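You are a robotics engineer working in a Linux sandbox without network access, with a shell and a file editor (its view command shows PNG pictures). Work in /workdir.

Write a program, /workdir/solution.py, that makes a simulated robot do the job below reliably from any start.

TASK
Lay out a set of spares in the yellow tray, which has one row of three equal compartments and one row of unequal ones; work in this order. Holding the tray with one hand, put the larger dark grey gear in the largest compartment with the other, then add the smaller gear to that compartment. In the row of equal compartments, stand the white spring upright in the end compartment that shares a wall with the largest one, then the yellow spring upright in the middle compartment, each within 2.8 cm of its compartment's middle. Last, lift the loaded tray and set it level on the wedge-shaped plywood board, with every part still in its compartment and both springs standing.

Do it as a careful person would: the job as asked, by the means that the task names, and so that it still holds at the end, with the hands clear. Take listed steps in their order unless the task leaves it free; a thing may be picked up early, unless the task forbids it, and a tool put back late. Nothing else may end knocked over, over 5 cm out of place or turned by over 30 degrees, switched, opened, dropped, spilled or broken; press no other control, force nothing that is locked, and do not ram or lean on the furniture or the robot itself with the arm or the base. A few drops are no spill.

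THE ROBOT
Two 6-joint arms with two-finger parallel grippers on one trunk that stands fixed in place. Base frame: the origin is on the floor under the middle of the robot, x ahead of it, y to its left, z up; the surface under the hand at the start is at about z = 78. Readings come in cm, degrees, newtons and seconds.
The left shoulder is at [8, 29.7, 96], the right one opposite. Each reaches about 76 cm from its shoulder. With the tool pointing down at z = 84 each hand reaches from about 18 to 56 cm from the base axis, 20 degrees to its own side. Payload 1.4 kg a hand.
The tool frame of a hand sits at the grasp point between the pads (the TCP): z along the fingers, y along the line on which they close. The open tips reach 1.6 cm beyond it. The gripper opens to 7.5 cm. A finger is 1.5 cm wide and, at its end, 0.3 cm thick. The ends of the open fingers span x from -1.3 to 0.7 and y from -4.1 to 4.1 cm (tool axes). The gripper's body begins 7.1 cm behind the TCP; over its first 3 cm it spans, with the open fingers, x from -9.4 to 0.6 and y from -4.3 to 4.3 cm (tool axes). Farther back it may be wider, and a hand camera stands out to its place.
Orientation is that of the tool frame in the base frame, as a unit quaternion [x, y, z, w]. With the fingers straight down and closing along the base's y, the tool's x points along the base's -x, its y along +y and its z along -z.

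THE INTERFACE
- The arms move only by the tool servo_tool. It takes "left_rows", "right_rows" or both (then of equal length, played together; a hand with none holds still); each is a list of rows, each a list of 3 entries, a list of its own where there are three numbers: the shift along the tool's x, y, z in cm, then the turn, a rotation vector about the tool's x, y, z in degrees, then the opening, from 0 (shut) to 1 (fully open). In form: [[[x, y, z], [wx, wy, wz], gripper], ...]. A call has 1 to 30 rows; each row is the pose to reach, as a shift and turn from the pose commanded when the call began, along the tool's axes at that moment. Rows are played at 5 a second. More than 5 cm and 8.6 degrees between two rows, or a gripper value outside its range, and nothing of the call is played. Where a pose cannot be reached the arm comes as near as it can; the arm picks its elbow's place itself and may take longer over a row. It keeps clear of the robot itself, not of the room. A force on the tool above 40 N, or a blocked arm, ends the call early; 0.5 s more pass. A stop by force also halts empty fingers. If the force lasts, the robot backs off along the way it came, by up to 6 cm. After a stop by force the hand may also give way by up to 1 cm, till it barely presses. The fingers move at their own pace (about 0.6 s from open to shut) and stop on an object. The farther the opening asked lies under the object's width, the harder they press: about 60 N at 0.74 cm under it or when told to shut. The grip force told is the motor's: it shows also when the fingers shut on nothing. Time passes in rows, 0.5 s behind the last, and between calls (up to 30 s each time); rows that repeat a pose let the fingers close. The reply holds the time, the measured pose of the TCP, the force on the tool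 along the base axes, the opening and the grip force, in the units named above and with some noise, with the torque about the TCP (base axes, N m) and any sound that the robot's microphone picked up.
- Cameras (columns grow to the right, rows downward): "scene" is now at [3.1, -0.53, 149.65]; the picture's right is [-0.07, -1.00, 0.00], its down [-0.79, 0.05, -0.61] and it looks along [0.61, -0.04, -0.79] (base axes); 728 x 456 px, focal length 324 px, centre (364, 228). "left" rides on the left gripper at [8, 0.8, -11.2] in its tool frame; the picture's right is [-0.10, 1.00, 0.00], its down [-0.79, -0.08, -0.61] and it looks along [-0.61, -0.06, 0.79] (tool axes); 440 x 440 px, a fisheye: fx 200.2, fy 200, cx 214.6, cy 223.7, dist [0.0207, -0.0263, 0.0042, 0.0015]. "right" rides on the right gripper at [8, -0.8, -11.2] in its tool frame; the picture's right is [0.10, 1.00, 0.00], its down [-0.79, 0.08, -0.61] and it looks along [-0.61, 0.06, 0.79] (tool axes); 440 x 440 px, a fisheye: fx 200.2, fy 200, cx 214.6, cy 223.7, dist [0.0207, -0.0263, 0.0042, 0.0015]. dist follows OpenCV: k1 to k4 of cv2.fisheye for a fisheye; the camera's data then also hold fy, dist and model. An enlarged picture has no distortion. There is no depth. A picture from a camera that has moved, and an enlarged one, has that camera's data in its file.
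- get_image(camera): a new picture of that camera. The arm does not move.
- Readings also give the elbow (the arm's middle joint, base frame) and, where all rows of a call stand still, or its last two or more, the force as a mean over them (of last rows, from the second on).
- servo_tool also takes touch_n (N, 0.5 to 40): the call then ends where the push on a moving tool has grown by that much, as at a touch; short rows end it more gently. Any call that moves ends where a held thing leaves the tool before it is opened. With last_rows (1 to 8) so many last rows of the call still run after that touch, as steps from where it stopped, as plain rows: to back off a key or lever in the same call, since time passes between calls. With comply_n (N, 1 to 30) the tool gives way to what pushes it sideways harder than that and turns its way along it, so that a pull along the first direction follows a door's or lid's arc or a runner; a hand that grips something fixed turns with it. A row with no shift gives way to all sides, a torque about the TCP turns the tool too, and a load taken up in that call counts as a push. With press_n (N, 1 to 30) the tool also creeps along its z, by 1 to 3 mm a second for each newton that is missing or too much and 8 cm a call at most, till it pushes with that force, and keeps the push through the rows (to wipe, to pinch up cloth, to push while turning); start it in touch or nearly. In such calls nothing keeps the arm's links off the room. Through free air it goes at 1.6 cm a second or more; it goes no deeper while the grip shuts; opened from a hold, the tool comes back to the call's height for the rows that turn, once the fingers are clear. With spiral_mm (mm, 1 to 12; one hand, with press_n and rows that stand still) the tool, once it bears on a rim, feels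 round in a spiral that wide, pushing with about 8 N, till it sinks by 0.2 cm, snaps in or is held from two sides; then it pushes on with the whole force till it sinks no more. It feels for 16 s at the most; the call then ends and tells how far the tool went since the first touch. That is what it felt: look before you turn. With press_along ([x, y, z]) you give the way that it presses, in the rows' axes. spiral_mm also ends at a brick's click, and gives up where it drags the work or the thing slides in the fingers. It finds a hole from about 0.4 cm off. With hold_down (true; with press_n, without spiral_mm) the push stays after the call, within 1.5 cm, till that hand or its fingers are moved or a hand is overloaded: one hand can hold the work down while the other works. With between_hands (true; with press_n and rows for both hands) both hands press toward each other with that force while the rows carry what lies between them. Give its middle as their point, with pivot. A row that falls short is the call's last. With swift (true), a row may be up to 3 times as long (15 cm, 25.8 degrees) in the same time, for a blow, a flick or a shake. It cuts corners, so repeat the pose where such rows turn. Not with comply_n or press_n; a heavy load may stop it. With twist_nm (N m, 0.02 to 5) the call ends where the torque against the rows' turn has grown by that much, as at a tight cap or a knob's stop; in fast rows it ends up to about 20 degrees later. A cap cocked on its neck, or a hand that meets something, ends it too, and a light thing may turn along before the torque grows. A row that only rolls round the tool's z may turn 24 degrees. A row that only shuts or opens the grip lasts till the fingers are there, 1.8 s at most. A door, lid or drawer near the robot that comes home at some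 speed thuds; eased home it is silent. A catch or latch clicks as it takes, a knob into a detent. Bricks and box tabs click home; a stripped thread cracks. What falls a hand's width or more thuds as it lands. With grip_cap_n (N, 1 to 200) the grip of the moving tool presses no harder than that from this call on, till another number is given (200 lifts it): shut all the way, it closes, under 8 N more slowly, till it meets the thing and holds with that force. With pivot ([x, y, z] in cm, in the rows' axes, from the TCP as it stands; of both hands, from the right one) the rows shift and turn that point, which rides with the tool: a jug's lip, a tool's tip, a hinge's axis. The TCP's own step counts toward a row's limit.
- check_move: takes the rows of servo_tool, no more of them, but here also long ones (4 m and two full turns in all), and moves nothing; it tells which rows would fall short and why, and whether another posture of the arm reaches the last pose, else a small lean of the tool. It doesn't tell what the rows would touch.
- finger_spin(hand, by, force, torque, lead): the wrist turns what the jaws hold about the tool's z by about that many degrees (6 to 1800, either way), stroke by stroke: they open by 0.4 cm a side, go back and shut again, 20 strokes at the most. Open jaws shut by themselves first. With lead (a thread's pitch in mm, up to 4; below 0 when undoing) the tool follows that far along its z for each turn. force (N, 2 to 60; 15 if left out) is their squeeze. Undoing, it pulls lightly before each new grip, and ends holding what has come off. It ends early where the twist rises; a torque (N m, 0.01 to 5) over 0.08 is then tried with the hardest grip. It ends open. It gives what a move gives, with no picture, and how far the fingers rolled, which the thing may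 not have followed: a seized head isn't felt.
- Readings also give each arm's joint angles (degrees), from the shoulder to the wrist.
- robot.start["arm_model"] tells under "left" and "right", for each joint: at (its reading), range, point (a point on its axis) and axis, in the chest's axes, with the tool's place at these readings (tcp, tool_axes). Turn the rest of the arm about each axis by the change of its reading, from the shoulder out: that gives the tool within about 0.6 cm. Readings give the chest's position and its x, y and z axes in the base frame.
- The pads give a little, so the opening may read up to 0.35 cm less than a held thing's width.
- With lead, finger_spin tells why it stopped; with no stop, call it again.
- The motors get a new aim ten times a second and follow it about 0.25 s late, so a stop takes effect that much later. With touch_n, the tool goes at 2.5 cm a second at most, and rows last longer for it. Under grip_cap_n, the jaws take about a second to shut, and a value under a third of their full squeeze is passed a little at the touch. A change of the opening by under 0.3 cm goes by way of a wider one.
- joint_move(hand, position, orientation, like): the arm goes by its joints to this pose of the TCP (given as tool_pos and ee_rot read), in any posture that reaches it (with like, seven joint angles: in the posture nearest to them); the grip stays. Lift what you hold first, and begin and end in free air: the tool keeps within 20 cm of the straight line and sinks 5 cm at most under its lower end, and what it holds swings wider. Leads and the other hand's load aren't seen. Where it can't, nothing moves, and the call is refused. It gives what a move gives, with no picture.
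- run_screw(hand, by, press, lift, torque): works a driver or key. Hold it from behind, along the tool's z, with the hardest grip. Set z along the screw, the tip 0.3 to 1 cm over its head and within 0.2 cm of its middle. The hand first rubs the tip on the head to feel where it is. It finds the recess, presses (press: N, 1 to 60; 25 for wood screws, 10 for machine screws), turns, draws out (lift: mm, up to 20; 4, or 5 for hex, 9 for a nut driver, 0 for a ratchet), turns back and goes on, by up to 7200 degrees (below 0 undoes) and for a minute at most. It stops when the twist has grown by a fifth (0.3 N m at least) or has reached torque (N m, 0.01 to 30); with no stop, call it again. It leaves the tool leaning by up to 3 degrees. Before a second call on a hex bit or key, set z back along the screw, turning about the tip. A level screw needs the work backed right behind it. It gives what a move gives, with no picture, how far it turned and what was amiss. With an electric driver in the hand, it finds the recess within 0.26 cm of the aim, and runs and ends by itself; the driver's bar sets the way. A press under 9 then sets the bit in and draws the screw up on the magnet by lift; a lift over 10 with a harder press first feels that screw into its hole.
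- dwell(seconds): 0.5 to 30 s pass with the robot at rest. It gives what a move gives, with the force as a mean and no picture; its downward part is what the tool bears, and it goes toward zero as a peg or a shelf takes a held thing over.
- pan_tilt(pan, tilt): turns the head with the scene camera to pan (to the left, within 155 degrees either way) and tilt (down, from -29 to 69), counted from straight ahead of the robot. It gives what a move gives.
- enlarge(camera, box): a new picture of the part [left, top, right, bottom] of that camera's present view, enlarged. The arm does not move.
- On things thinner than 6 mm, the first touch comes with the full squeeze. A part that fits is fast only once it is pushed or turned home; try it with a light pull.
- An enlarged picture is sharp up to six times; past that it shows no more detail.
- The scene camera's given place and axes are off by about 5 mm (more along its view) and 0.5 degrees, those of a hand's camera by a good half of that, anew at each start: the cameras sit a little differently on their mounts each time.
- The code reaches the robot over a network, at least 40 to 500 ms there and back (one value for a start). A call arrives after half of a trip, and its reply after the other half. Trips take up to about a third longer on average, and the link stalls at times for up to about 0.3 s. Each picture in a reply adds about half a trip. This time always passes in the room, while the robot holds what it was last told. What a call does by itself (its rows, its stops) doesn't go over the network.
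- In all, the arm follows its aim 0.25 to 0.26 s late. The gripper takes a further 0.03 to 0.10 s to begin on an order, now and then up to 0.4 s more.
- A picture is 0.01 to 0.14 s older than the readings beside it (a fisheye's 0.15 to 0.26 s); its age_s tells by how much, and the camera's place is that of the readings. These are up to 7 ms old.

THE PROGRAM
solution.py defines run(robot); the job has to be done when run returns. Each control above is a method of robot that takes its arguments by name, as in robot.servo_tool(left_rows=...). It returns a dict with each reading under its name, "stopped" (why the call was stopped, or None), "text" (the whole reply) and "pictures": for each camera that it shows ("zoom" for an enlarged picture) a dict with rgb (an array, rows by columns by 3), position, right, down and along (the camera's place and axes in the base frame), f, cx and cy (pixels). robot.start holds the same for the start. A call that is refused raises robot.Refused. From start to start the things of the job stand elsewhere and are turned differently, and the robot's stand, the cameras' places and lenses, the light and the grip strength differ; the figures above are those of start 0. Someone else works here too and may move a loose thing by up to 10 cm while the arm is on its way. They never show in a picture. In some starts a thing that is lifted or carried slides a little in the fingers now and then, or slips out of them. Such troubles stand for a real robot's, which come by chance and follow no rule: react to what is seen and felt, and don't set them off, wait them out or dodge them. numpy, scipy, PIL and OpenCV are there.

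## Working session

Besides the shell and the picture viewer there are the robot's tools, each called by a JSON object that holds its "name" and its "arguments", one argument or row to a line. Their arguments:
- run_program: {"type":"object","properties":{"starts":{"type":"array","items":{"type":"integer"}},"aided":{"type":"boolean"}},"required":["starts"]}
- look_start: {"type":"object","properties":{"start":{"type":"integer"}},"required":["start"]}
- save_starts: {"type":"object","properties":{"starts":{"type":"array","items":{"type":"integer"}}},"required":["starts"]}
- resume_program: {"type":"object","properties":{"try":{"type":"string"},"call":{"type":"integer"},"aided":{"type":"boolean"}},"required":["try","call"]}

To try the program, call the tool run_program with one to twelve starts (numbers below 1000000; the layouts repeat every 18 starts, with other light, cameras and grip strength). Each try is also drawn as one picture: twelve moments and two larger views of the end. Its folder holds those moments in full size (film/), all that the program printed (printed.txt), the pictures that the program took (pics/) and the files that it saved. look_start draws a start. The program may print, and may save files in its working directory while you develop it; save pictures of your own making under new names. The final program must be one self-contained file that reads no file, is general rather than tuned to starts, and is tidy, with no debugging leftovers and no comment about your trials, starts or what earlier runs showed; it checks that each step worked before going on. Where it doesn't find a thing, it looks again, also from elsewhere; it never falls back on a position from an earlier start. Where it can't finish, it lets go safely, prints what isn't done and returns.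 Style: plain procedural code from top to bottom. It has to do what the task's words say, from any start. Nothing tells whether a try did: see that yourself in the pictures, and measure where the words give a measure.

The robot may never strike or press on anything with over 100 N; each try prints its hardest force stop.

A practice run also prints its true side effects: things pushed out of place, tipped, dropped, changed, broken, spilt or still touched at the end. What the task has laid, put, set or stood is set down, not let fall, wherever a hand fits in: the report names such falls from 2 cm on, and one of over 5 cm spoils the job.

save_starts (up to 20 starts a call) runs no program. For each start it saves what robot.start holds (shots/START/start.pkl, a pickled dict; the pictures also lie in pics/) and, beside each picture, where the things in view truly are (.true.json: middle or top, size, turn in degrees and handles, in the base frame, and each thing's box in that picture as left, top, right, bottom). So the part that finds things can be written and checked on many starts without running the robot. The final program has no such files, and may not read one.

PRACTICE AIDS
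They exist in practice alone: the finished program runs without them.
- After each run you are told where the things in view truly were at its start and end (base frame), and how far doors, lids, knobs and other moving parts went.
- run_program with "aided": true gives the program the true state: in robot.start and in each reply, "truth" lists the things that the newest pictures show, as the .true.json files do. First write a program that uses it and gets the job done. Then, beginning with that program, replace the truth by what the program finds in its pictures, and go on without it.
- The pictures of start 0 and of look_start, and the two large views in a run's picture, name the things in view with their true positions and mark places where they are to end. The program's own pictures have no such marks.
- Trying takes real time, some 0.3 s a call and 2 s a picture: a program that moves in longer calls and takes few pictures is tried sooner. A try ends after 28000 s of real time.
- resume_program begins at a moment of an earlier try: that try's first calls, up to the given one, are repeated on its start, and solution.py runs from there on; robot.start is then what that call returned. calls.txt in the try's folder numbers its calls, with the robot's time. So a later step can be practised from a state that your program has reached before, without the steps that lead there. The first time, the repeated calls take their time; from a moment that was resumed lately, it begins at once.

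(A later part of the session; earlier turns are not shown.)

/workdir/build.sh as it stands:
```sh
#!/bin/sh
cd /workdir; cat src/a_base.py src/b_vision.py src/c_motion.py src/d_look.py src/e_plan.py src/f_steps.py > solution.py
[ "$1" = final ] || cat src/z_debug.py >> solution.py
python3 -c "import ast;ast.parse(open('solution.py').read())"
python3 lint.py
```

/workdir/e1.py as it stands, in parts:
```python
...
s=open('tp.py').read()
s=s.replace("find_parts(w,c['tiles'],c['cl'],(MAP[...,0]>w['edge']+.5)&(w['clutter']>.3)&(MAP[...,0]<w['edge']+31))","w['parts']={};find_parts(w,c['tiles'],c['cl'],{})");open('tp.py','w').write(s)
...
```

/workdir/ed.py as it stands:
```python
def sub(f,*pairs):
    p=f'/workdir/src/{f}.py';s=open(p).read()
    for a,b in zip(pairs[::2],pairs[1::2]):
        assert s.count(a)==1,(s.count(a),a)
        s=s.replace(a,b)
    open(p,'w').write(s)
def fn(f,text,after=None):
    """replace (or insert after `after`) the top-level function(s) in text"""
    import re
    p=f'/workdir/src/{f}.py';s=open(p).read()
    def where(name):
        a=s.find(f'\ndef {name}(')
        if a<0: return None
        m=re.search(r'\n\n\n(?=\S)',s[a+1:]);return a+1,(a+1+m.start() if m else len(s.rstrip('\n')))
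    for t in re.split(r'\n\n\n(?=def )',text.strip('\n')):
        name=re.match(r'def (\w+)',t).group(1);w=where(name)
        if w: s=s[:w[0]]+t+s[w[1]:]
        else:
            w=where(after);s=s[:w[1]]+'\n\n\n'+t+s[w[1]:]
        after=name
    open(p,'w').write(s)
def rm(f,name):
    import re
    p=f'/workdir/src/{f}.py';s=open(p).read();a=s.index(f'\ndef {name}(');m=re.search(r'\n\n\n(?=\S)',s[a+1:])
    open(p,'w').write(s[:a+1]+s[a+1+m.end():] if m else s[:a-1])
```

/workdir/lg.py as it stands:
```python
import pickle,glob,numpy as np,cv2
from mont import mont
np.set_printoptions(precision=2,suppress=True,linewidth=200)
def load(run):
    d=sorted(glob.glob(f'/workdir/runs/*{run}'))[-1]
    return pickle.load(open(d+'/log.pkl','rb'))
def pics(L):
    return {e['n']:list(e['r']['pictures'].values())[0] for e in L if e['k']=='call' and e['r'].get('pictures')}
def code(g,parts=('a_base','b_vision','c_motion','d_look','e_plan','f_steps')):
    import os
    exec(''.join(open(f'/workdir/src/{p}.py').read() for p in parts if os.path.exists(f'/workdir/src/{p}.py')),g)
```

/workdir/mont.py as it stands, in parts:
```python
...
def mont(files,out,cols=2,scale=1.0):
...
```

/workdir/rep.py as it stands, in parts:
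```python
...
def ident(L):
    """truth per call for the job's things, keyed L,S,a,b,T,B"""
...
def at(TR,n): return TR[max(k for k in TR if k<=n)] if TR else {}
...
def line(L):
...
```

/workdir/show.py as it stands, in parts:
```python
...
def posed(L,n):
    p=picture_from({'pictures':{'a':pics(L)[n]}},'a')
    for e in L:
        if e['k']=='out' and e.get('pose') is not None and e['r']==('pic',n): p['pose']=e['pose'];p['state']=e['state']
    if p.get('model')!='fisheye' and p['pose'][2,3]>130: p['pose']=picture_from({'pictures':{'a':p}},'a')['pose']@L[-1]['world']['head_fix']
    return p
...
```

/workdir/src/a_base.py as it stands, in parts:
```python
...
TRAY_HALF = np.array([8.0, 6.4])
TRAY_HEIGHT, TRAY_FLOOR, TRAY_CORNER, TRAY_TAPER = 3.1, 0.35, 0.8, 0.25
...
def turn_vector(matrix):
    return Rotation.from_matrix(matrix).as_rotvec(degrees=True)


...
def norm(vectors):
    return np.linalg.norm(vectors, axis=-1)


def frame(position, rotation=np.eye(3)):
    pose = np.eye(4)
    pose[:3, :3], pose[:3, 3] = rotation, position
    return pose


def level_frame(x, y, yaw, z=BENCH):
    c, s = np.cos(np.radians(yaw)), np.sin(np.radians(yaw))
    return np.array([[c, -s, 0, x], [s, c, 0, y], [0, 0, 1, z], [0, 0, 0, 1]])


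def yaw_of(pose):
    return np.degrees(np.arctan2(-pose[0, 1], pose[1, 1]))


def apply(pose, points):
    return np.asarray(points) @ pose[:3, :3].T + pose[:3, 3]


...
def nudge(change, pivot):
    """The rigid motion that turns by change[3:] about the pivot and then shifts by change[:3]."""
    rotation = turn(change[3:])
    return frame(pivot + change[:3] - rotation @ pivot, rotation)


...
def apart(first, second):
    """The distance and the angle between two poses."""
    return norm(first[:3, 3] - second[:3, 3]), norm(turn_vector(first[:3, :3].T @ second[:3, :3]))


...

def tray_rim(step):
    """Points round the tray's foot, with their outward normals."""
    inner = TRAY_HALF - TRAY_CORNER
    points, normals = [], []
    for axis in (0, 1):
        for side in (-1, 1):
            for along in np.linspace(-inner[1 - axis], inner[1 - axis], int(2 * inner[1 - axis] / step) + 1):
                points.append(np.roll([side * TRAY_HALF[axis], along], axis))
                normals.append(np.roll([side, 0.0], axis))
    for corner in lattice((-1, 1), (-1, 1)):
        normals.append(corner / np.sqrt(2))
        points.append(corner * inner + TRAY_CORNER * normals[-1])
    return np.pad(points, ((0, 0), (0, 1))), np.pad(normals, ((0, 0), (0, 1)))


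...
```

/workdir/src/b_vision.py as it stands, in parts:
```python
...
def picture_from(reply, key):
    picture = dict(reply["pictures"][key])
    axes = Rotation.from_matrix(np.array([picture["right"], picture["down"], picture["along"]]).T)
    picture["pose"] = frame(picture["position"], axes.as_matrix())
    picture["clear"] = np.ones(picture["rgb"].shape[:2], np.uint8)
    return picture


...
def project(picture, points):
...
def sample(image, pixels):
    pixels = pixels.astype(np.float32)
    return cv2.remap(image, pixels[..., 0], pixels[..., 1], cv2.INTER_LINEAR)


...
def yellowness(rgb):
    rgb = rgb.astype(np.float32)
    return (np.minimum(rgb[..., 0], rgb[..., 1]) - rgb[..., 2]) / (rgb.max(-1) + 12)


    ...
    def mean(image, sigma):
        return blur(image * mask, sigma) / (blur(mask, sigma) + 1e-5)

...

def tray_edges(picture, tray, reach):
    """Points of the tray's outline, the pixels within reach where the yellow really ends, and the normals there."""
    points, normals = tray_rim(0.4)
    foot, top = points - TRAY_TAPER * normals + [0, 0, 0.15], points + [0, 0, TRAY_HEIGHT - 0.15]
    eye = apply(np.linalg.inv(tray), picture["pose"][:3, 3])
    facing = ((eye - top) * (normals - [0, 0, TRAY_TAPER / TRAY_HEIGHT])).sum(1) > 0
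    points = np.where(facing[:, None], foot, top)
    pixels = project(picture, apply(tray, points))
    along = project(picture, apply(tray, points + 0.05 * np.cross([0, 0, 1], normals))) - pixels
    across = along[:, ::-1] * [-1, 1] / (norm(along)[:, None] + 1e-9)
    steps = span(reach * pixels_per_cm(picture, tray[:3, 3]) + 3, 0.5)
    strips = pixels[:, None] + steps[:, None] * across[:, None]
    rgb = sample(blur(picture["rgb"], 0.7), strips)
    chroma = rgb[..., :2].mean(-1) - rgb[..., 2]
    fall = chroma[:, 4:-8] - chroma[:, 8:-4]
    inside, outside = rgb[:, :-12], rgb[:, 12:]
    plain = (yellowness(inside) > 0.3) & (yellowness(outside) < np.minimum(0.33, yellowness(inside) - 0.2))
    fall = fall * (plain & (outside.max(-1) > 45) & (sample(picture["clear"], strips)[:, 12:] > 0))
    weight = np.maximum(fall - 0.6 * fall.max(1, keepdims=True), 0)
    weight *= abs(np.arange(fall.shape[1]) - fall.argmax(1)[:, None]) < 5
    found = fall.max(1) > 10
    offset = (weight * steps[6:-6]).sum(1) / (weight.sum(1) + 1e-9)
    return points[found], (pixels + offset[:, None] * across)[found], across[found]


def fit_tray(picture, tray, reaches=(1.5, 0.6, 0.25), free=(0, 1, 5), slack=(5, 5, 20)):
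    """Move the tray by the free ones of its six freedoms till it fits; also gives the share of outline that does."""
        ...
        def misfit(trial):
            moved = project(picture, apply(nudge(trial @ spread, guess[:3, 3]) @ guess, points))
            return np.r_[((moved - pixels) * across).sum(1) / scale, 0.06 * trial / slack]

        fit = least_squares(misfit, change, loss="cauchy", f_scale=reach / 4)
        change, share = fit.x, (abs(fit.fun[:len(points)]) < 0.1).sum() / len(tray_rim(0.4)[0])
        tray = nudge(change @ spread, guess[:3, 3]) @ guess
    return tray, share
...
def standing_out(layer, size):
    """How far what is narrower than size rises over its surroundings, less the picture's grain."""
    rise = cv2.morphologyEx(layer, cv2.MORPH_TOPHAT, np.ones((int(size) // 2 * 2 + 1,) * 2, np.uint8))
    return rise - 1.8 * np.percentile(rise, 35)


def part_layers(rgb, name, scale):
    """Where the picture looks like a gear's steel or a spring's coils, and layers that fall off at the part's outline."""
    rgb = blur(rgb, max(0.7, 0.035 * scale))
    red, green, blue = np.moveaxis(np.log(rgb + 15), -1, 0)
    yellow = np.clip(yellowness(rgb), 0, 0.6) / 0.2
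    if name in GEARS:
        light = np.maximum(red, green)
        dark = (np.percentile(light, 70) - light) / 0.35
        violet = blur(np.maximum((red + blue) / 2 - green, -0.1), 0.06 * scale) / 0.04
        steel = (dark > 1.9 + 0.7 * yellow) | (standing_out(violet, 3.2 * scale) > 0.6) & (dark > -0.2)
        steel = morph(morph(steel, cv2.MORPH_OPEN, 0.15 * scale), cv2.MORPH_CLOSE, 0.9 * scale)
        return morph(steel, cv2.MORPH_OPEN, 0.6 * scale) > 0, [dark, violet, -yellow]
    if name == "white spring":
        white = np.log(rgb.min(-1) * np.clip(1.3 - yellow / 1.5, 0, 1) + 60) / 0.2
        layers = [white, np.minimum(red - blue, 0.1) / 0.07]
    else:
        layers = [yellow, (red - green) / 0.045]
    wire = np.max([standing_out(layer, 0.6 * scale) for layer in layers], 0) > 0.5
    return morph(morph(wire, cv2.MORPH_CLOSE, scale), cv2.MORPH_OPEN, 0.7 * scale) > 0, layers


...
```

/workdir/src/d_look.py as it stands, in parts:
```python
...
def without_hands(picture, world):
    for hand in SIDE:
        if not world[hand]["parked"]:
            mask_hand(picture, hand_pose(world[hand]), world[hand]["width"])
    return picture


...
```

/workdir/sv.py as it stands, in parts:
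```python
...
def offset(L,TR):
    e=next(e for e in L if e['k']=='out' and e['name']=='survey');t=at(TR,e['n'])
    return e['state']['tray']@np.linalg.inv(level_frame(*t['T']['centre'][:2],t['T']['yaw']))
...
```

```bash
cd /workdir && python3 - <<'E'
from ed import *
sub('b_vision',"steel = (dark > 1.9 + 0.7 * yellow) | (standing_out(violet, 3.2 * scale) > 0.6) & (dark > -0.2)","steel = (dark > 1.9 + 0.7 * yellow) | (standing_out(violet, 3.2 * scale) > 1.5 - 0.9 * np.clip(dark, 0, 1))")
E
cat t8.py; cat mk.py; time python3 tp.py sh
```

```text
from rep import *
for r in sys.argv[1:]:
    r=os.path.basename(r);L=load(r);TR=ident(L)
    e=next(e for e in L if e['k']=='out' and e['name']=='survey');t=at(TR,e['n']);s=e['state']
    A=np.array([p[:2,3] for p in s['parts'].values()]+[s['tray'][:2,3]]);o=s['tray'][:2,3]-t['T']['centre'][:2]
    B=np.array([min((t[k]['centre'][:2] for k in 'LSabT'),key=lambda c:norm(c+o-a)) for a in A])
    a,b=(X@[1,1j] for X in(A,B));a=a-a.mean();b=b-b.mean();k=(a*b.conj()).sum()/(abs(b)**2).sum()
    f=[x for x in L if x['k']=='out' and x['name']=='fit_tray' and len(x['a'])==5][0]
    print(r,f"scale {abs(k):.3f} rot {np.degrees(np.angle(k)):.1f} res {abs(a-k*b).max():.2f} dyaw {wrap(yaw_of(s['tray'])-t['T']['yaw']):.1f} fix",s['head_fix'][:3,3],turn_vector(s['head_fix'][:3,:3]),f"{f['r'][1]:.2f}")
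"""cache perception cases of aided runs: python3 mk.py run..."""
from show import *
from sv import offset
for run_ in sys.argv[1:]:
    run_=os.path.basename(run_)
    L=load(run_);TR=ident(L);W=dict(L[-1]['world']);P=pics(L);off=offset(L,TR);seen=set();C=[];W.pop('mottle',0);W['clutter']=W['clutter'].astype(np.float32)
    e=next(e for e in L if e['k']=='out' and e['name']=='survey');t=at(TR,e['n'])
    ky=min('ab',key=lambda k:norm(apply(off,t[k]['centre'])-e['state']['parts'][SPRINGS[1]][:3,3]))
    key=dict(zip(PARTS,['L','S','ab'.replace(ky,''),ky]))
    def true(k): return {n:(apply(off,at(TR,k)[key[n]]['centre']),at(TR,k)[key[n]]['tilt']) for n in PARTS}
    for i,e in enumerate(L):
        if e['k']=='in' and e['name']=='see_part':
            n=e['a'][1][1] if isinstance(e['a'][1],tuple) else e['a'][1][0][1]
            if P[n]['position'][2]<130:
                w=dict(W,**e['state']);p=without_hands(posed(L,n),w);p.pop('state',0)
                C.append(dict(kind='hand',tag=f"{run_[1:3]}/{run_[9:]}:{n}",w=w,p=p,name=e['a'][2],args=e['a'][3:],true=true(e['n'])))
        if e['k']=='in' and e['name']=='find_parts':
            sig=str([at(TR,e['n'])[k]['centre'] for k in 'LSab'])
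            if sig in seen: continue
            seen.add(sig)
            C.append(dict(kind='survey',tag=f"{run_[1:3]}/{run_[9:]}:{e['n']}",w=dict(W,**e['state']),tiles=[posed(L,a[1]) for a in e['a'][1]],cl=posed(L,e['a'][2][1]),true=true(e['n'])))
    pickle.dump(C,open(f'ds/{run_}.pkl','wb'))
WRONG 11/10:8 smaller gear
hand larger gear true 0 0 58 76 80 85 86 87 | false 0 0 0 0 0 0 0
hand smaller gear true 0 0 66 70 86 88 88 88 | false 0 0 0 0
hand white spring true 0 69 71 79 80 85 90 90 | false
hand yellow spring true 70 72 74 100 100 100 100 100 | false
head larger gear true 68 80 81 82 82 83 83 84 | false 80 58 55 54 54 52 51 51
head smaller gear true 0 75 80 80 83 85 86 87 | false 74 73 73 68 62 62 57 57
head white spring true 68 69 70 85 85 85 86 87 | false 49 48 47 43 38 38 38 33
head yellow spring true 65 67 68 70 71 84 89 94 | false 56 18 16 15 14 13 9 8
cpu 5.3 9.1
31 pictures
real	1m40.414s
user	3m13.081s
sys	0m4.071s
```

```bash
cd /workdir && cat show.py sv.py | head -50; cat > t10.py <<'E'
from rep import *
from show import posed
for r in sys.argv[1:]:
    r=os.path.basename(r);L=load(r);TR=ident(L);P=pics(L)
    e=next(e for e in L if e['k']=='out' and e['name']=='survey');t=at(TR,e['n']);s=e['state']
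    f=[x for x in L if x['k']=='in' and x['name']=='fit_tray' and len(x['a'])==5][0]
    p=picture_from(dict(pictures=dict(z=P[f['a'][0][1]])),'z');tray=f['a'][1]
    cam=p['pose']@s['head_fix']
    A=np.array([q[:3,3] for q in s['parts'].values()]);o=s['tray'][:2,3]-t['T']['centre'][:2]
    B=np.array([min((t[k]['centre'] for k in 'LSab'),key=lambda c:norm(c[:2]+o-a[:2])) for a in A]);B[:,2]=A[:,2]
    T=level_frame(*t['T']['centre'][:2],t['T']['yaw'])
    pts,px,ac=tray_edges(dict(p,pose=cam),s['tray'],.25);pa=project(dict(p,pose=cam),A)
    def mis(c):
        q=dict(p,pose=nudge(c,p['pose'][:3,3])@p['pose'])
        return np.r_[((project(q,apply(T,pts))-px)*ac).sum(1)*.15,(project(q,B)-pa).ravel(),c*.5]
    c=least_squares(mis,np.zeros(6)).x
    out=f"{r[1:3]}/{r[9:]} true z{c[2]:.1f} r{c[3]:.1f},{c[4]:.1f} |"
    for sl in ((1.5,.7),(1.,.25),(.5,.1)):
        seen,share=fit_tray(p,tray,(.6,.3,.25),range(6),(5,5,sl[0],sl[1],sl[1],20))
        m=level_frame(*seen[:2,3],yaw_of(seen))@np.linalg.inv(seen);v=turn_vector(m[:3,:3])
        out+=f" z{(m@p['pose'])[2,3]-p['pose'][2,3]:.1f} r{v[0]:.1f},{v[1]:.1f} |"
    print(out,tray[:2,3].round(0),round(yaw_of(tray)))
E
python3 t10.py runs/009* runs/010* runs/011*
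```

```text
"""python3 show.py run:n ... -> v/a.png with part fits overlaid"""
from rep import *
def crop(im,c,h,out=300):
    im=cv2.copyMakeBorder(im,400,400,400,400,0);x,y=(np.clip(c,-200,800)+400).astype(int)
    return cv2.resize(im[y-h:y+h,x-h:x+h],(out,out),interpolation=cv2.INTER_CUBIC),np.array([x-h,y-h])-400,out/2/h
def posed(L,n):
    p=picture_from({'pictures':{'a':pics(L)[n]}},'a')
    for e in L:
        if e['k']=='out' and e.get('pose') is not None and e['r']==('pic',n): p['pose']=e['pose'];p['state']=e['state']
    if p.get('model')!='fisheye' and p['pose'][2,3]>130: p['pose']=picture_from({'pictures':{'a':p}},'a')['pose']@L[-1]['world']['head_fix']
    return p
def view(L,n,cm=5,out=300):
    p=posed(L,n);fits=[(e['a'][2],e['r']) for e in L if e['k']=='out' and e['name']=='see_part' and e['a'][1]==('pic',n)]
    c=fits[0][1][0][:3,3] if len(fits)==1 else np.array(at(ident(L),n)['T']['centre'])
    im,o,k=crop(p['rgb'],project(p,c),min(250,int((cm if len(fits)==1 else 10)*pixels_per_cm(p,c))),out)
    for name,(pose,sc) in fits:
        if sc<max(f[1][1] for f in fits if f[0]==name): continue
        for q in project(p,outline(p,apply(pose,part_points(name)),28)[0]): cv2.circle(im,tuple(((q+.5-o)*k).astype(int).tolist()),1,(255,0,0),-1)
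    cv2.putText(im,f'{n}',(3,14),0,.5,(255,0,255),1);return im
if __name__=='__main__':
    C={};ims=[]
    for a in sys.argv[1:]:
        r,ns=a.split(':');L=C.setdefault(r,None) or load(r);C[r]=L
        ims+=[view(L,int(n)) for n in ns.split(',')]
    mont(ims,'v/a.png',4,1)
"""survey errors: for each survey, distance of each found part to the truth"""
from rep import *
def offset(L,TR):
    e=next(e for e in L if e['k']=='out' and e['name']=='survey');t=at(TR,e['n'])
    return e['state']['tray']@np.linalg.inv(level_frame(*t['T']['centre'][:2],t['T']['yaw']))
if __name__=='__main__':
  for r in sys.argv[1:]:
    L=load(r);TR=ident(L);off=offset(L,TR)
    for e in L:
        if e['k']=='out' and e['name']=='survey':
            t=at(TR,e['n']);o=[]
            for n in PARTS:
                if n not in e['state']['parts']: o.append(n[0].upper()+'-');continue
                p=e['state']['parts'][n];k=min('LSab',key=lambda k:norm(apply(off,t[k]['centre'])[:2]-p[:2,3]));d=norm(apply(off,t[k]['centre'])[:2]-p[:2,3])
                o.append(f"{n[0].upper()}={k}:{d:.1f}"+('' if upright(p) else 'F')+(f"{p[:2,3]}" if d>1 else ''))
            print(r,e['n'],*o)
09/0 true z-0.2 r0.4,-0.1 | z-0.1 r0.2,-0.1 | z-0.0 r0.1,-0.1 | z0.0 r0.0,-0.0 | [54. 19.] -151
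09/16 true z-1.0 r-0.4,0.8 | z-1.1 r-0.2,0.7 | z-1.1 r-0.1,0.6 | z-1.1 r-0.0,0.6 | [48.  2.] 132
09/3 true z-1.4 r-0.1,-0.3 | z-1.4 r-0.2,-0.2 | z-1.3 r-0.1,-0.2 | z-1.2 r-0.0,-0.1 | [ 54. -10.] -118
10/1 true z0.7 r0.5,0.2 | z0.5 r0.2,-0.0 | z0.5 r0.2,0.0 | z0.5 r0.1,0.0 | [ 60. -16.] 66
10/2 true z0.4 r-0.4,-0.8 | z0.7 r-0.3,-0.6 | z0.8 r-0.2,-0.5 | z0.8 r-0.0,-0.5 | [ 48. -10.] -9
10/4 true z-60.4 r22.2,-33.7 | z-0.6 r0.6,-0.1 | z-0.5 r0.6,-0.1 | z-0.4 r0.5,-0.0 | [46. 14.] 52
10/5 true z-61.8 r27.1,-32.8 | z0.1 r-0.2,-0.3 | z0.2 r-0.1,-0.2 | z0.3 r-0.0,-0.1 | [54. -2.] 22
10/6 true z-0.1 r0.1,1.8 | z-0.7 r0.1,0.3 | z-0.7 r0.0,0.3 | z-0.7 r0.0,0.2 | [46. 27.] 29
10/7 true z-0.1 r0.4,-0.1 | z-0.2 r0.3,-0.2 | z-0.2 r0.2,-0.1 | z-0.1 r0.1,-0.1 | [57.  1.] -79
11/10 true z0.1 r-0.0,-0.2 | z1.3 r1.2,0.8 | z1.2 r1.2,0.7 | z1.2 r1.2,0.6 | [49.  9.] 69
11/11 true z1.4 r0.1,0.1 | z1.5 r-0.3,0.2 | z1.4 r-0.2,0.1 | z1.3 r-0.1,0.0 | [58.  5.] -47
11/12 true z-0.5 r0.3,0.3 | z0.0 r0.1,0.7 | z-0.0 r0.0,0.7 | z-0.0 r0.0,0.7 | [61. -4.] 22
11/13 true z-0.6 r0.3,0.3 | z-0.7 r0.2,0.1 | z-0.8 r0.2,0.1 | z-0.8 r0.1,0.1 | [61.  4.] 179
11/8 true z-0.3 r0.4,-0.3 | z-0.7 r0.7,-0.4 | z-0.7 r0.6,-0.4 | z-0.6 r0.6,-0.4 | [51.  9.] -153
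11/9 true z-1.3 r0.1,0.3 | z-1.2 r-0.1,0.3 | z-1.3 r-0.0,0.3 | z-1.4 r-0.0,0.2 | [58.  8.] 154
```

```bash
cd /workdir && cat > t11.py <<'E'
from rep import *
ims=[]
for r in sys.argv[1:]:
    L=load(r);TR=ident(L);P=pics(L)
    f=[x for x in L if x['k']=='in' and x['name']=='fit_tray' and len(x['a'])==5][0]
    p=picture_from(dict(pictures=dict(z=P[f['a'][0][1]])),'z');tray=fit_tray(p,f['a'][1])[0]
    pts,px,ac=tray_edges(p,tray,.25);m=project(p,apply(tray,pts));im=p['rgb'].copy()
    d=((px-m)*ac).sum(1)
    for q,a,x in zip(m,ac,d): cv2.line(im,tuple(q.astype(int).tolist()),tuple((q+10*x*a).astype(int).tolist()),(255,0,0),1)
    print(at(TR,8)['T']);ims.append(im[:,110:-110])
mont(ims,'v/a.png',2,1)
E
python3 t11.py 011_start10 011_start12
```

```text
{'name': 'parts tray', 'centre': [49.5, 8.8, 79.5], 'size': [16.0, 12.8, 3.1], 'yaw': 70.0, 'tilt': 0, 'foot_top_z': [78.0, 81.1]}
{'name': 'parts tray', 'centre': [59.4, -3.2, 79.5], 'size': [16.0, 12.8, 3.1], 'yaw': 23.0, 'tilt': 0, 'foot_top_z': [78.0, 81.1]}
```

View /workdir/v/a.png

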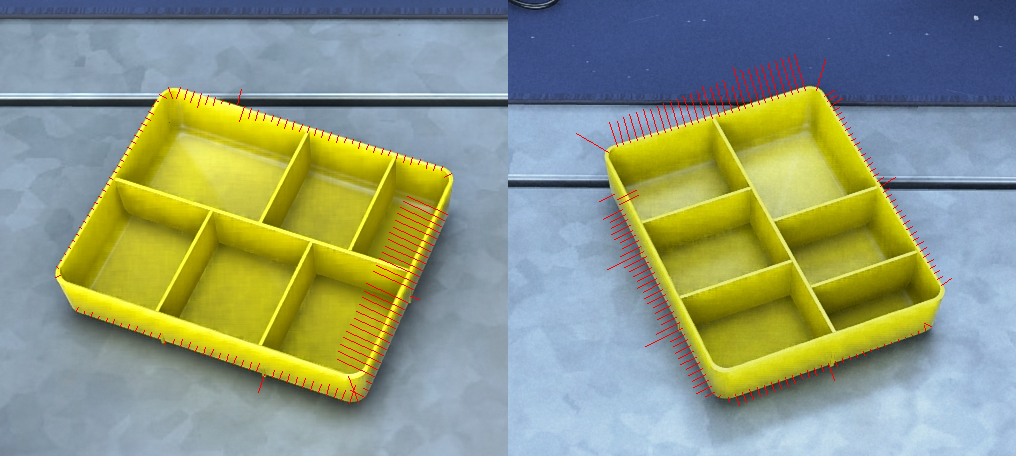

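```bash
cd /workdir && cat > t12.py <<'E'
from rep import *
L=load('011_start10');P=pics(L)
f=[x for x in L if x['k']=='in' and x['name']=='fit_tray' and len(x['a'])==5][0]
im=P[f['a'][0][1]]['rgb'][:,110:-110]
mont([cv2.resize(im[270:410,310:450],None,fx=4,fy=4,interpolation=cv2.INTER_CUBIC)],'v/a.png',1,1)
print(im[340,378:398].T, yellowness(im[340,378:398]))
E
python3 t12.py
```

```text
[[255 253 222 197 163 154 141 130 120 115 111 113 118  91  74  75  77  79  79  81]
 [255 251 218 194 158 150 138 127 119 116 115 118 124  99  83  86  88  89  89  91]
 [ 67  49  24  21  14  30  37  44  52  62  71  84 101  89  84  92  95  96  97  99]] [ 0.7   0.76  0.83  0.83  0.82  0.72  0.66  0.58  0.51  0.41  0.31  0.22  0.12  0.02 -0.1  -0.16 -0.17 -0.16 -0.17 -0.16]
```

View /workdir/v/a.png

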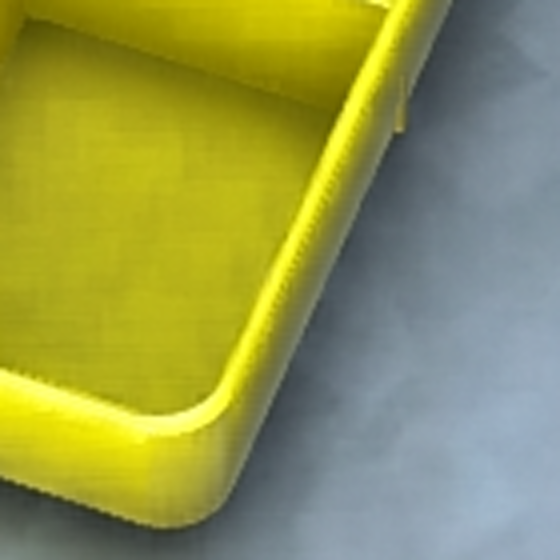

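```bash
cd /workdir && cp src/b_vision.py /tmp/b_old.py && python3 - <<'E'
from ed import *
sub('b_vision',"""    fall = fall * (plain & (outside.max(-1) > 45) & (sample(picture["clear"], strips)[:, 12:] > 0))
""","""    sharp = fall > 0.42 * (chroma[:, :-12] - chroma[:, 12:])  # a wall seen edge-on mirrors the bench and fades into it
    fall = fall * (plain & sharp & (outside.max(-1) > 45) & (sample(picture["clear"], strips)[:, 12:] > 0))
""","""            return np.r_[((moved - pixels) * across).sum(1) / scale, 0.06 * trial / slack]

        fit = least_squares(misfit, change, loss="cauchy", f_scale=reach / 4)
        change, share = fit.x, (abs(fit.fun[:len(points)]) < 0.1).sum() / len(tray_rim(0.4)[0])
""","""            return ((moved - pixels) * across).sum(1) / scale

        change = least_squares(lambda trial: np.r_[softened(misfit(trial), reach / 4), 0.12 * trial / slack], change).x
        share = (abs(misfit(change)) < 0.1).sum() / len(tray_rim(0.4)[0])
""")
fn('b_vision','''def softened(misses, scale):
    """Misses whose squares grow only slowly beyond the scale, so that outliers do little harm."""
    return np.sign(misses) * scale * np.sqrt(np.log1p((misses / scale) ** 2))''',after='tray_edges')
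E
sed -i 's/((1.5,.7),(1.,.25),(.5,.1))/((1.5,.7),(1.,.4),(.8,.25))/; s/r{v\[0\]:.1f},{v\[1\]:.1f} |/r{v[0]:.1f},{v[1]:.1f} {share:.2f}|/' t10.py; python3 t10.py runs/009* runs/010* runs/011*; cat sl.py
```

```text
09/0 true z-0.2 r0.4,-0.1 | z-0.0 r0.1,-0.0 0.90| z-0.0 r0.1,-0.0 0.89| z0.0 r0.0,-0.0 0.89| [54. 19.] -151
09/16 true z-0.9 r-0.4,0.9 | z-1.4 r-0.1,0.5 0.99| z-1.5 r-0.0,0.3 0.99| z-1.7 r-0.0,0.1 0.99| [48.  2.] 132
09/3 true z-1.4 r-0.1,-0.3 | z-1.3 r-0.1,-0.2 0.95| z-1.2 r-0.1,-0.1 0.94| z-1.1 r-0.0,-0.0 0.94| [ 54. -10.] -118
10/1 true z0.7 r0.5,0.2 | z0.5 r0.2,0.0 0.98| z0.5 r0.1,0.0 0.98| z0.5 r0.1,0.0 0.98| [ 60. -16.] 66
10/2 true z0.4 r-0.4,-0.8 | z0.8 r-0.2,-0.4 0.99| z1.0 r-0.1,-0.3 0.99| z1.1 r-0.1,-0.2 0.99| [ 48. -10.] -9
10/4 true z-59.8 r21.4,-33.4 | z-0.5 r0.5,-0.1 0.87| z-0.4 r0.3,-0.0 0.87| z-0.3 r0.1,-0.0 0.87| [46. 14.] 52
10/5 true z-61.8 r27.1,-32.8 | z-0.1 r-0.0,-0.4 0.99| z0.0 r-0.0,-0.2 0.99| z0.1 r-0.0,-0.1 0.99| [54. -2.] 22
10/6 true z-0.1 r0.1,1.8 | z-0.7 r0.0,0.3 0.99| z-0.8 r0.0,0.2 0.99| z-0.8 r-0.0,0.1 0.99| [46. 27.] 29
10/7 true z-0.1 r0.5,-0.1 | z-0.2 r0.2,-0.1 0.99| z-0.2 r0.1,-0.1 0.99| z-0.2 r0.1,-0.1 0.99| [57.  1.] -79
11/10 true z-0.1 r0.0,-0.4 | z-0.2 r-0.1,-0.3 0.82| z-0.0 r-0.0,-0.2 0.83| z0.1 r-0.0,-0.1 0.82| [49.  9.] 69
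11/11 true z1.5 r0.1,0.1 | z1.3 r-0.0,0.0 0.85| z1.3 r-0.0,0.0 0.87| z1.2 r-0.0,-0.0 0.87| [58.  5.] -47
11/12 true z-0.4 r0.3,0.4 | z-0.6 r0.2,0.4 0.98| z-0.7 r0.1,0.3 0.98| z-0.8 r0.1,0.2 0.98| [61. -4.] 22
11/13 true z-0.6 r0.3,0.3 | z-0.7 r0.2,0.2 0.99| z-0.8 r0.1,0.1 0.99| z-0.8 r0.1,0.1 0.99| [61.  4.] 179
11/8 true z-0.4 r0.5,-0.2 | z-0.7 r0.5,-0.4 0.99| z-0.5 r0.2,-0.3 0.99| z-0.3 r0.1,-0.1 0.99| [51.  9.] -153
11/9 true z-1.3 r0.1,0.3 | z-1.4 r-0.1,0.3 0.97| z-1.4 r-0.0,0.2 0.98| z-1.5 r-0.0,0.1 0.99| [58.  8.] 154
"""true pose of held things vs. the program's belief at each hand look: python3 sl.py run..."""
from rep import *
from sv import offset
for r in sys.argv[1:]:
    r=os.path.basename(r);L=load(r);TR=ident(L);off=offset(L,TR);o=[]
    for e in L:
        if e['k']=='out' and e['name']=='hand_look':
            a=e['state'][e['a'][1]]
            if not a['holds']: continue
            t=at(TR,e['n']);H=hand_pose(a);B=H@a['in_hand'];c=B[:3,3]+(B[:3,2]*1.52 if a['holds']=='tray' else 0)
            k='T' if a['holds']=='tray' else min('LSab',key=lambda k:norm(t[k]['centre']-c))
            d=(apply(off,t[k]['centre'])-c)@H[:3,:3]
            if norm(d)>.33 or 3<t[k]['tilt']<177: o.append(f"{k}{e['n']}{d.round(1)}t{t[k]['tilt']}/{np.degrees(np.arccos(abs(B[2,2]))):.0f}")
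    print(r,*o)
```

```bash
cd /workdir && cat > t13.py <<'E'
from rep import *
from show import posed
for r in sys.argv[1:]:
    r=os.path.basename(r);L=load(r);P=pics(L);o=[];st=None
    for e in L:
        if e.get('state'): st=e['state']
        if e['k']=='out' and e['name']=='fit_tray' and P[e['a'][0][1]].get('model')=='fisheye':
            p=without_hands(posed(L,e['a'][0][1]),st);T,s=fit_tray(p,*e['a'][1:]);o.append((e['r'][1],s,*apart(T,e['r'][0])))
    o=np.array(o);print(r,len(o),'min share',o[:,:2].min(0),'mean',o[:,:2].mean(0),'max diff',o[:,2:].max(0))
E
python3 t13.py runs/009* runs/010*; ./build.sh
```

```text
009_start0 17 min share [0.29 0.28] mean [0.57 0.52] max diff [2.16 0.52]
009_start16 13 min share [0.38 0.34] mean [0.72 0.67] max diff [0.15 0.47]
009_start3 25 min share [0.33 0.32] mean [0.56 0.5 ] max diff [2.25 0.48]
010_start1 22 min share [0.34 0.43] mean [0.67 0.63] max diff [1.7  0.45]
010_start2 25 min share [0.34 0.23] mean [0.6  0.57] max diff [0.97 1.05]Traceback (most recent call last):
  File "/workdir/t13.py", line 9, in <module>
    o=np.array(o);print(r,len(o),'min share',o[:,:2].min(0),'mean',o[:,:2].mean(0),'max diff',o[:,2:].max(0))
                                             ~^^^^^^
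IndexError: too many indices for array: array is 1-dimensional, but 2 were indexed
```

```bash
cd /workdir && cat > t13.py <<'E'
from rep import *
from show import posed
G={};exec(open('src/a_base.py').read()+open('/tmp/b_old.py').read(),G)
for r in sys.argv[1:]:
    r=os.path.basename(r);L=load(r);P=pics(L);o=[];st=None
    for e in L:
        if e.get('state'): st=e['state']
        if e['k']=='out' and e['name']=='fit_tray' and P[e['a'][0][1]].get('model')=='fisheye':
            p=without_hands(posed(L,e['a'][0][1]),st);kw=dict(free=range(6),slack=(.5,.5,.5,8,8,8),reaches=(1.5,.7,.35,.25)) if len(e['a'])>2 else {}
            T,s=fit_tray(p,e['a'][1],**kw);T0,s0=G['fit_tray'](p,e['a'][1],**kw);o.append((s0,s,*apart(T,T0)))
    if o: o=np.array(o);print(r,len(o),'min share',o[:,:2].min(0),'mean',o[:,:2].mean(0),'max diff',o[:,2:].max(0))
E
python3 t13.py runs/009* runs/010*
```

```text
009_start0 17 min share [0.29 0.28] mean [0.56 0.52] max diff [2.15 0.48]
009_start16 13 min share [0.36 0.34] mean [0.7  0.67] max diff [0.15 0.44]
009_start3 25 min share [0.32 0.32] mean [0.54 0.5 ] max diff [2.27 0.49]
010_start1 22 min share [0.34 0.43] mean [0.67 0.63] max diff [1.7  0.65]
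010_start2 25 min share [0.34 0.23] mean [0.6  0.57] max diff [0.97 1.16]
010_start5 21 min share [0.32 0.38] mean [0.57 0.54] max diff [1.84 0.51]
010_start6 10 min share [0.37 0.4 ] mean [0.76 0.73] max diff [1.76 0.27]
010_start7 25 min share [0.28 0.26] mean [0.62 0.61] max diff [0.07 0.35]
```

```bash
cd /workdir && cat > t13.py <<'E'
from rep import *
from show import posed
G={};exec(open('src/a_base.py').read()+open('/tmp/b_old.py').read(),G);ims=[]
for r in sys.argv[1:]:
    r=os.path.basename(r);L=load(r);P=pics(L);o=[];st=None
    for e in L:
        if e.get('state'): st=e['state']
        if e['k']=='out' and e['name']=='fit_tray' and P[e['a'][0][1]].get('model')=='fisheye':
            p=without_hands(posed(L,e['a'][0][1]),st);kw=dict(free=range(6),slack=(.5,.5,.5,8,8,8),reaches=(1.5,.7,.35,.25)) if len(e['a'])>2 else {}
            T,s=fit_tray(p,e['a'][1],**kw);T0,s0=G['fit_tray'](p,e['a'][1],**kw)
            if apart(T,T0)[0]>.2:
                print(r,e['n'],len(e['a']),round(s0,2),round(s,2),np.round(apart(T0,e['a'][1]),2),np.round(apart(T,e['a'][1]),2));im=p['rgb'].copy()
                for X,c in((T0,(255,0,0)),(T,(0,0,255))):
                    for q in project(p,apply(X,tray_rim(.4)[0]+[0,0,3])): cv2.circle(im,tuple(q.astype(int).tolist()),1,c,-1)
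                ims.append(im)
if ims: mont(ims[:6],'v/a.png',3,1)
E
python3 t13.py runs/009* runs/010*
```

```text
009_start0 85 2 0.29 0.45 [0.17 1.74] [2.23 1.77]
009_start0 105 2 0.35 0.47 [0.15 0.55] [1.62 0.65]
009_start3 62 2 0.37 0.42 [0.31 1.47] [1.84 1.63]
009_start3 106 2 0.39 0.49 [0.35 0.65] [0.56 0.66]
009_start3 129 2 0.58 0.51 [0.08 0.07] [0.59 0.11]
009_start3 133 2 0.39 0.46 [0.08 0.41] [0.98 0.42]
009_start3 160 2 0.59 0.56 [0.04 0.09] [0.29 0.16]
009_start3 185 2 0.34 0.45 [0.15 0.97] [1.96 0.96]
009_start3 212 2 0.32 0.43 [0.28 1.81] [2.19 1.98]
010_start1 58 2 0.54 0.48 [1.04 0.18] [1.49 0.3 ]
010_start1 61 2 0.34 0.49 [0.33 1.41] [0.7  1.55]
010_start1 88 2 0.77 0.66 [0.17 0.19] [0.42 0.07]
010_start1 92 2 0.66 0.68 [0.1  0.97] [0.59 1.16]
010_start1 194 2 0.36 0.45 [0.29 1.73] [1.65 1.97]
010_start2 88 2 0.4 0.4 [1.47 2.22] [0.55 2.18]
010_start2 203 2 0.34 0.46 [0.08 0.01] [0.42 0.15]
010_start5 73 2 0.69 0.66 [0.21 1.59] [0.19 1.67]
010_start5 121 2 0.41 0.48 [0.55 0.13] [1.26 0.38]
010_start5 124 2 0.34 0.44 [0.4  2.37] [1.65 2.43]
010_start5 232 2 0.46 0.44 [0.28 0.09] [0.64 0.06]
010_start5 260 2 0.49 0.43 [0.14 0.44] [0.44 0.  ]
010_start5 264 2 0.32 0.42 [0.17 1.25] [1.17 1.52]
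010_start6 53 2 0.37 0.49 [0.2  0.49] [1.91 0.76]
```

View /workdir/v/a.png

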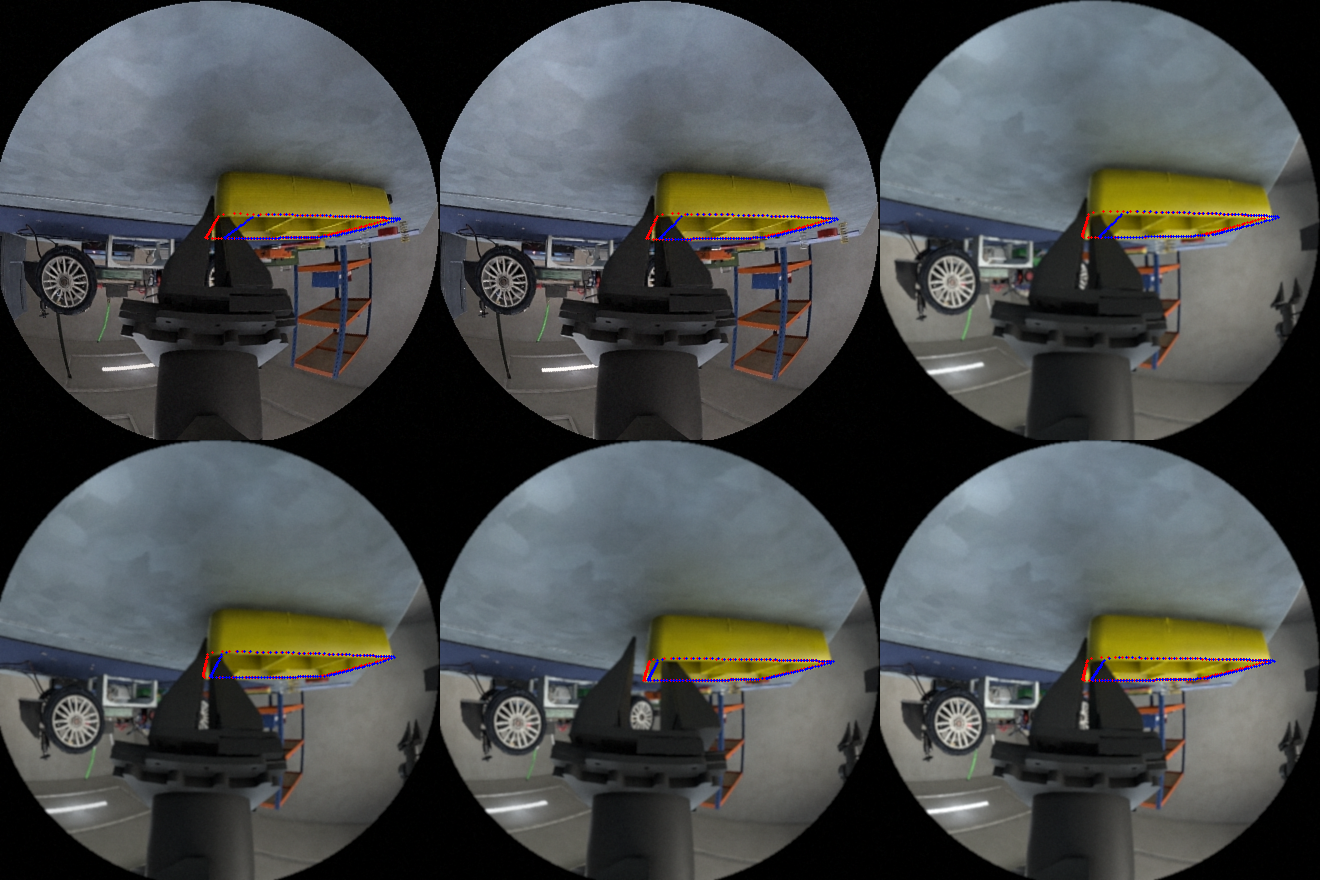

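```bash
cd /workdir && cp src/a_base.py /tmp/a_old.py && python3 - <<'E'
from ed import *
fn('a_base','''def tray_rim(step):
    """Points round the tray's foot, counterclockwise, with their outward normals."""
    corners = (TRAY_HALF - TRAY_CORNER) * [(1, -1), (1, 1), (-1, 1), (-1, -1), (1, -1)]
    rim = []
    for i, (first, last) in enumerate(zip(corners, corners[1:])):
        rim += [(*point, i) for point in np.linspace(first, last, int(norm(last - first) / step) + 1)]
        rim += [(*last, i + bend) for bend in np.linspace(0, 1, int(1 / step) + 3)[1:-1]]
    x, y, angles = np.transpose(rim) * [[1], [1], [np.pi / 2]]
    normals = np.stack([np.cos(angles), np.sin(angles), 0 * x], 1)
    return np.stack([x, y, 0 * x], 1) + TRAY_CORNER * normals, normals''')
sub('b_vision','''def tray_edges(picture, tray, reach):
    """Points of the tray's outline, the pixels within reach where the yellow really ends, and the normals there."""
    points, normals = tray_rim(0.4)
    foot, top = points - TRAY_TAPER * normals + [0, 0, 0.15], points + [0, 0, TRAY_HEIGHT - 0.15]
    eye = apply(np.linalg.inv(tray), picture["pose"][:3, 3])
    facing = ((eye - top) * (normals - [0, 0, TRAY_TAPER / TRAY_HEIGHT])).sum(1) > 0
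    points = np.where(facing[:, None], foot, top)
    pixels = project(picture, apply(tray, points))
    along = project(picture, apply(tray, points + 0.05 * np.cross([0, 0, 1], normals))) - pixels
''','''def tray_outline(eye):
    """Points on the tray's outline as seen from an eye, and the way it runs there, all in the tray's frame."""
    rim, normals = tray_rim(0.4)
    foot, top = rim - TRAY_TAPER * normals + [0, 0, 0.15], rim + [0, 0, TRAY_HEIGHT - 0.15]
    facing = ((eye - top) * (normals - [0, 0, TRAY_TAPER / TRAY_HEIGHT])).sum(1) > 0.08 * norm(eye - top)
    points, ways = [np.where(facing[:, None], foot, top)], [np.cross([0, 0, 1], normals)]
    for up in (-1, 1):
        for i in np.flatnonzero(np.roll(facing, up) & ~facing):
            points.append(np.linspace(foot[i], top[i], 12)[1:-1])
            ways.append(np.tile([0, 0, up], (10, 1)))
    return np.vstack(points), np.vstack(ways)


def tray_edges(picture, tray, reach):
    """Points of the tray's outline, the pixels within reach where the yellow really ends, and the normals there."""
    points, ways = tray_outline(apply(np.linalg.inv(tray), picture["pose"][:3, 3]))
    pixels = project(picture, apply(tray, points))
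    along = project(picture, apply(tray, points + 0.05 * ways)) - pixels
''')
E
cat > t13.py <<'E'
from rep import *
from show import posed
from sv import offset
G={};exec(open('/tmp/a_old.py').read()+open('/tmp/b_old.py').read(),G);ims=[];A=[]
for r in sys.argv[1:]:
    r=os.path.basename(r);L=load(r);P=pics(L);o=[];st=None;TR=ident(L);off=offset(L,TR)
    for e in L:
        if e.get('state'): st=e['state']
        if e['k']=='out' and e['name']=='fit_tray' and P[e['a'][0][1]].get('model')=='fisheye':
            p=without_hands(posed(L,e['a'][0][1]),st);kw=dict(free=range(6),slack=(.5,.5,.5,8,8,8),reaches=(1.5,.7,.35,.25)) if len(e['a'])>2 else {}
            t=at(TR,e['n'])['T'];c=apply(off,t['centre'])
            F=[G['fit_tray'](p,e['a'][1],**kw),fit_tray(p,e['a'][1],**kw),fit_tray(p,e['a'][1],**(kw or dict(slack=(.3,.3,3))))]
            E=[norm(apply(T,[0,0,1.5])-c) for T,s in F];A.append(E+[s for T,s in F])
            if max(E)>.5: print(r,e['n'],len(e['a']),np.round(A[-1],2))
            if E[-1]>.5:
                im=p['rgb'].copy()
                for X,c in((F[0][0],(255,0,0)),(F[-1][0],(0,0,255))):
                    for q in project(p,apply(X,tray_outline(apply(np.linalg.inv(X),p['pose'][:3,3]))[0])): cv2.circle(im,tuple(q.astype(int).tolist()),1,c,-1)
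                ims.append(im[110:330])
A=np.array(A);print(len(A),A.mean(0),A.min(0))
if ims: mont(ims[:6],'v/a.png',2,1)
E
python3 t13.py runs/009* runs/010*
```

```text
009_start0 85 2 [0.26 0.88 0.67 0.29 0.29 0.31]
009_start0 105 2 [0.18 0.56 0.43 0.35 0.35 0.35]
009_start16 42 2 [0.42 0.89 0.75 0.36 0.38 0.37]
009_start3 62 2 [0.33 1.16 0.82 0.37 0.28 0.29]
009_start3 106 2 [0.17 0.65 0.53 0.39 0.58 0.58]
009_start3 133 2 [0.18 0.57 0.5  0.39 0.49 0.47]
009_start3 185 2 [0.23 0.72 0.6  0.34 0.33 0.33]
009_start3 212 2 [0.31 0.83 0.71 0.32 0.33 0.33]
010_start1 58 2 [0.96 0.16 0.16 0.54 0.4  0.4 ]
010_start1 194 2 [0.35 0.79 0.66 0.36 0.37 0.35]
010_start2 26 2 [0.52 0.51 0.48 0.43 0.42 0.42]
010_start2 77 2 [1.66 0.42 0.41 0.59 0.36 0.35]
010_start2 88 2 [0.23 1.01 1.03 0.4  0.39 0.39]
010_start5 121 2 [0.56 0.06 0.06 0.41 0.44 0.44]
010_start5 124 2 [0.29 0.72 0.64 0.34 0.35 0.35]
010_start6 53 2 [0.18 0.67 0.55 0.37 0.37 0.35]
010_start7 85 2 [0.33 0.86 0.72 0.35 0.33 0.33]
010_start7 108 2 [0.46 0.99 0.84 0.34 0.35 0.33]
010_start7 121 2 [0.52 0.45 0.45 0.37 0.41 0.4 ]
010_start7 142 2 [0.53 0.38 0.38 0.49 0.42 0.42]
158 [0.19 0.2  0.19 0.61 0.64 0.64] [0.01 0.02 0.01 0.28 0.26 0.26]
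```

View /workdir/v/a.png

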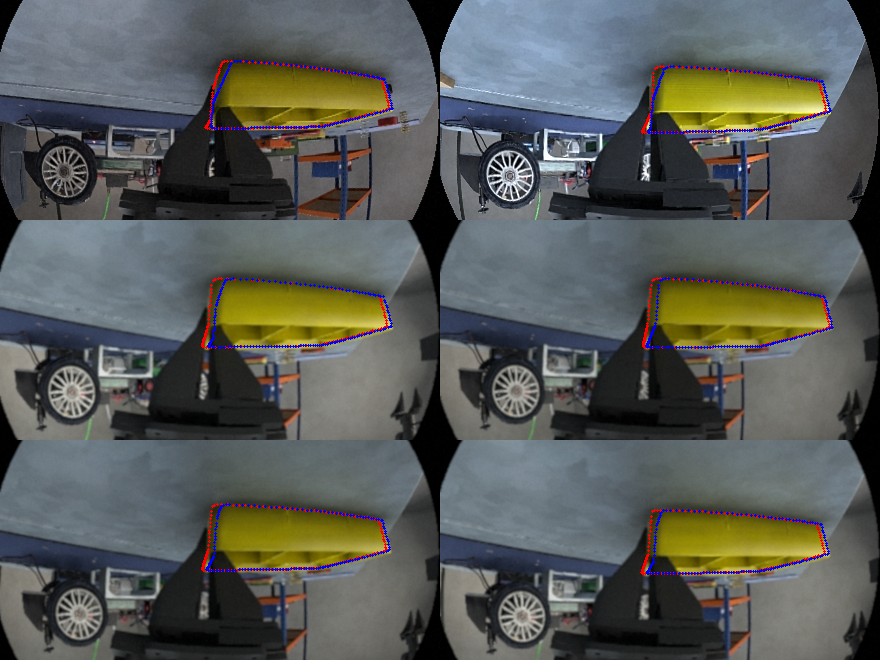

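```bash
cd /workdir && cat > t14.py <<'E'
from rep import *
from show import posed
from sv import offset
ims=[]
for a in sys.argv[1:]:
    r,n=a.split(':');L=load(r);P=pics(L);st=None;TR=ident(L);off=offset(L,TR)
    for e in L:
        if e.get('state'): st=e['state']
        if e['k']=='out' and e['name']=='fit_tray' and e['n']==int(n):
            p=without_hands(posed(L,e['a'][0][1]),st);t=at(TR,e['n'])['T'];X=off@level_frame(*t['centre'][:2],t['yaw'])
            o=project(p,apply(X,tray_outline(apply(np.linalg.inv(X),p['pose'][:3,3]))[0]));lo=((o.min(0)+o.max(0))/2-[110,50]).astype(int)
            im=cv2.resize(p['rgb'][lo[1]:lo[1]+100,lo[0]:lo[0]+220],None,fx=4,fy=4,interpolation=cv2.INTER_CUBIC)
            for Q,c in((o,(255,0,0)),(tray_edges(p,X,1.5)[1],(0,255,255))):
                for q in Q: cv2.circle(im,tuple(((q+.5-lo)*4).astype(int).tolist()),1,c,-1)
            ims.append(im);break
mont(ims,'v/a.png',1,1)
E
python3 t14.py 009_start0:85 010_start2:88
```

```text
(no output)
```

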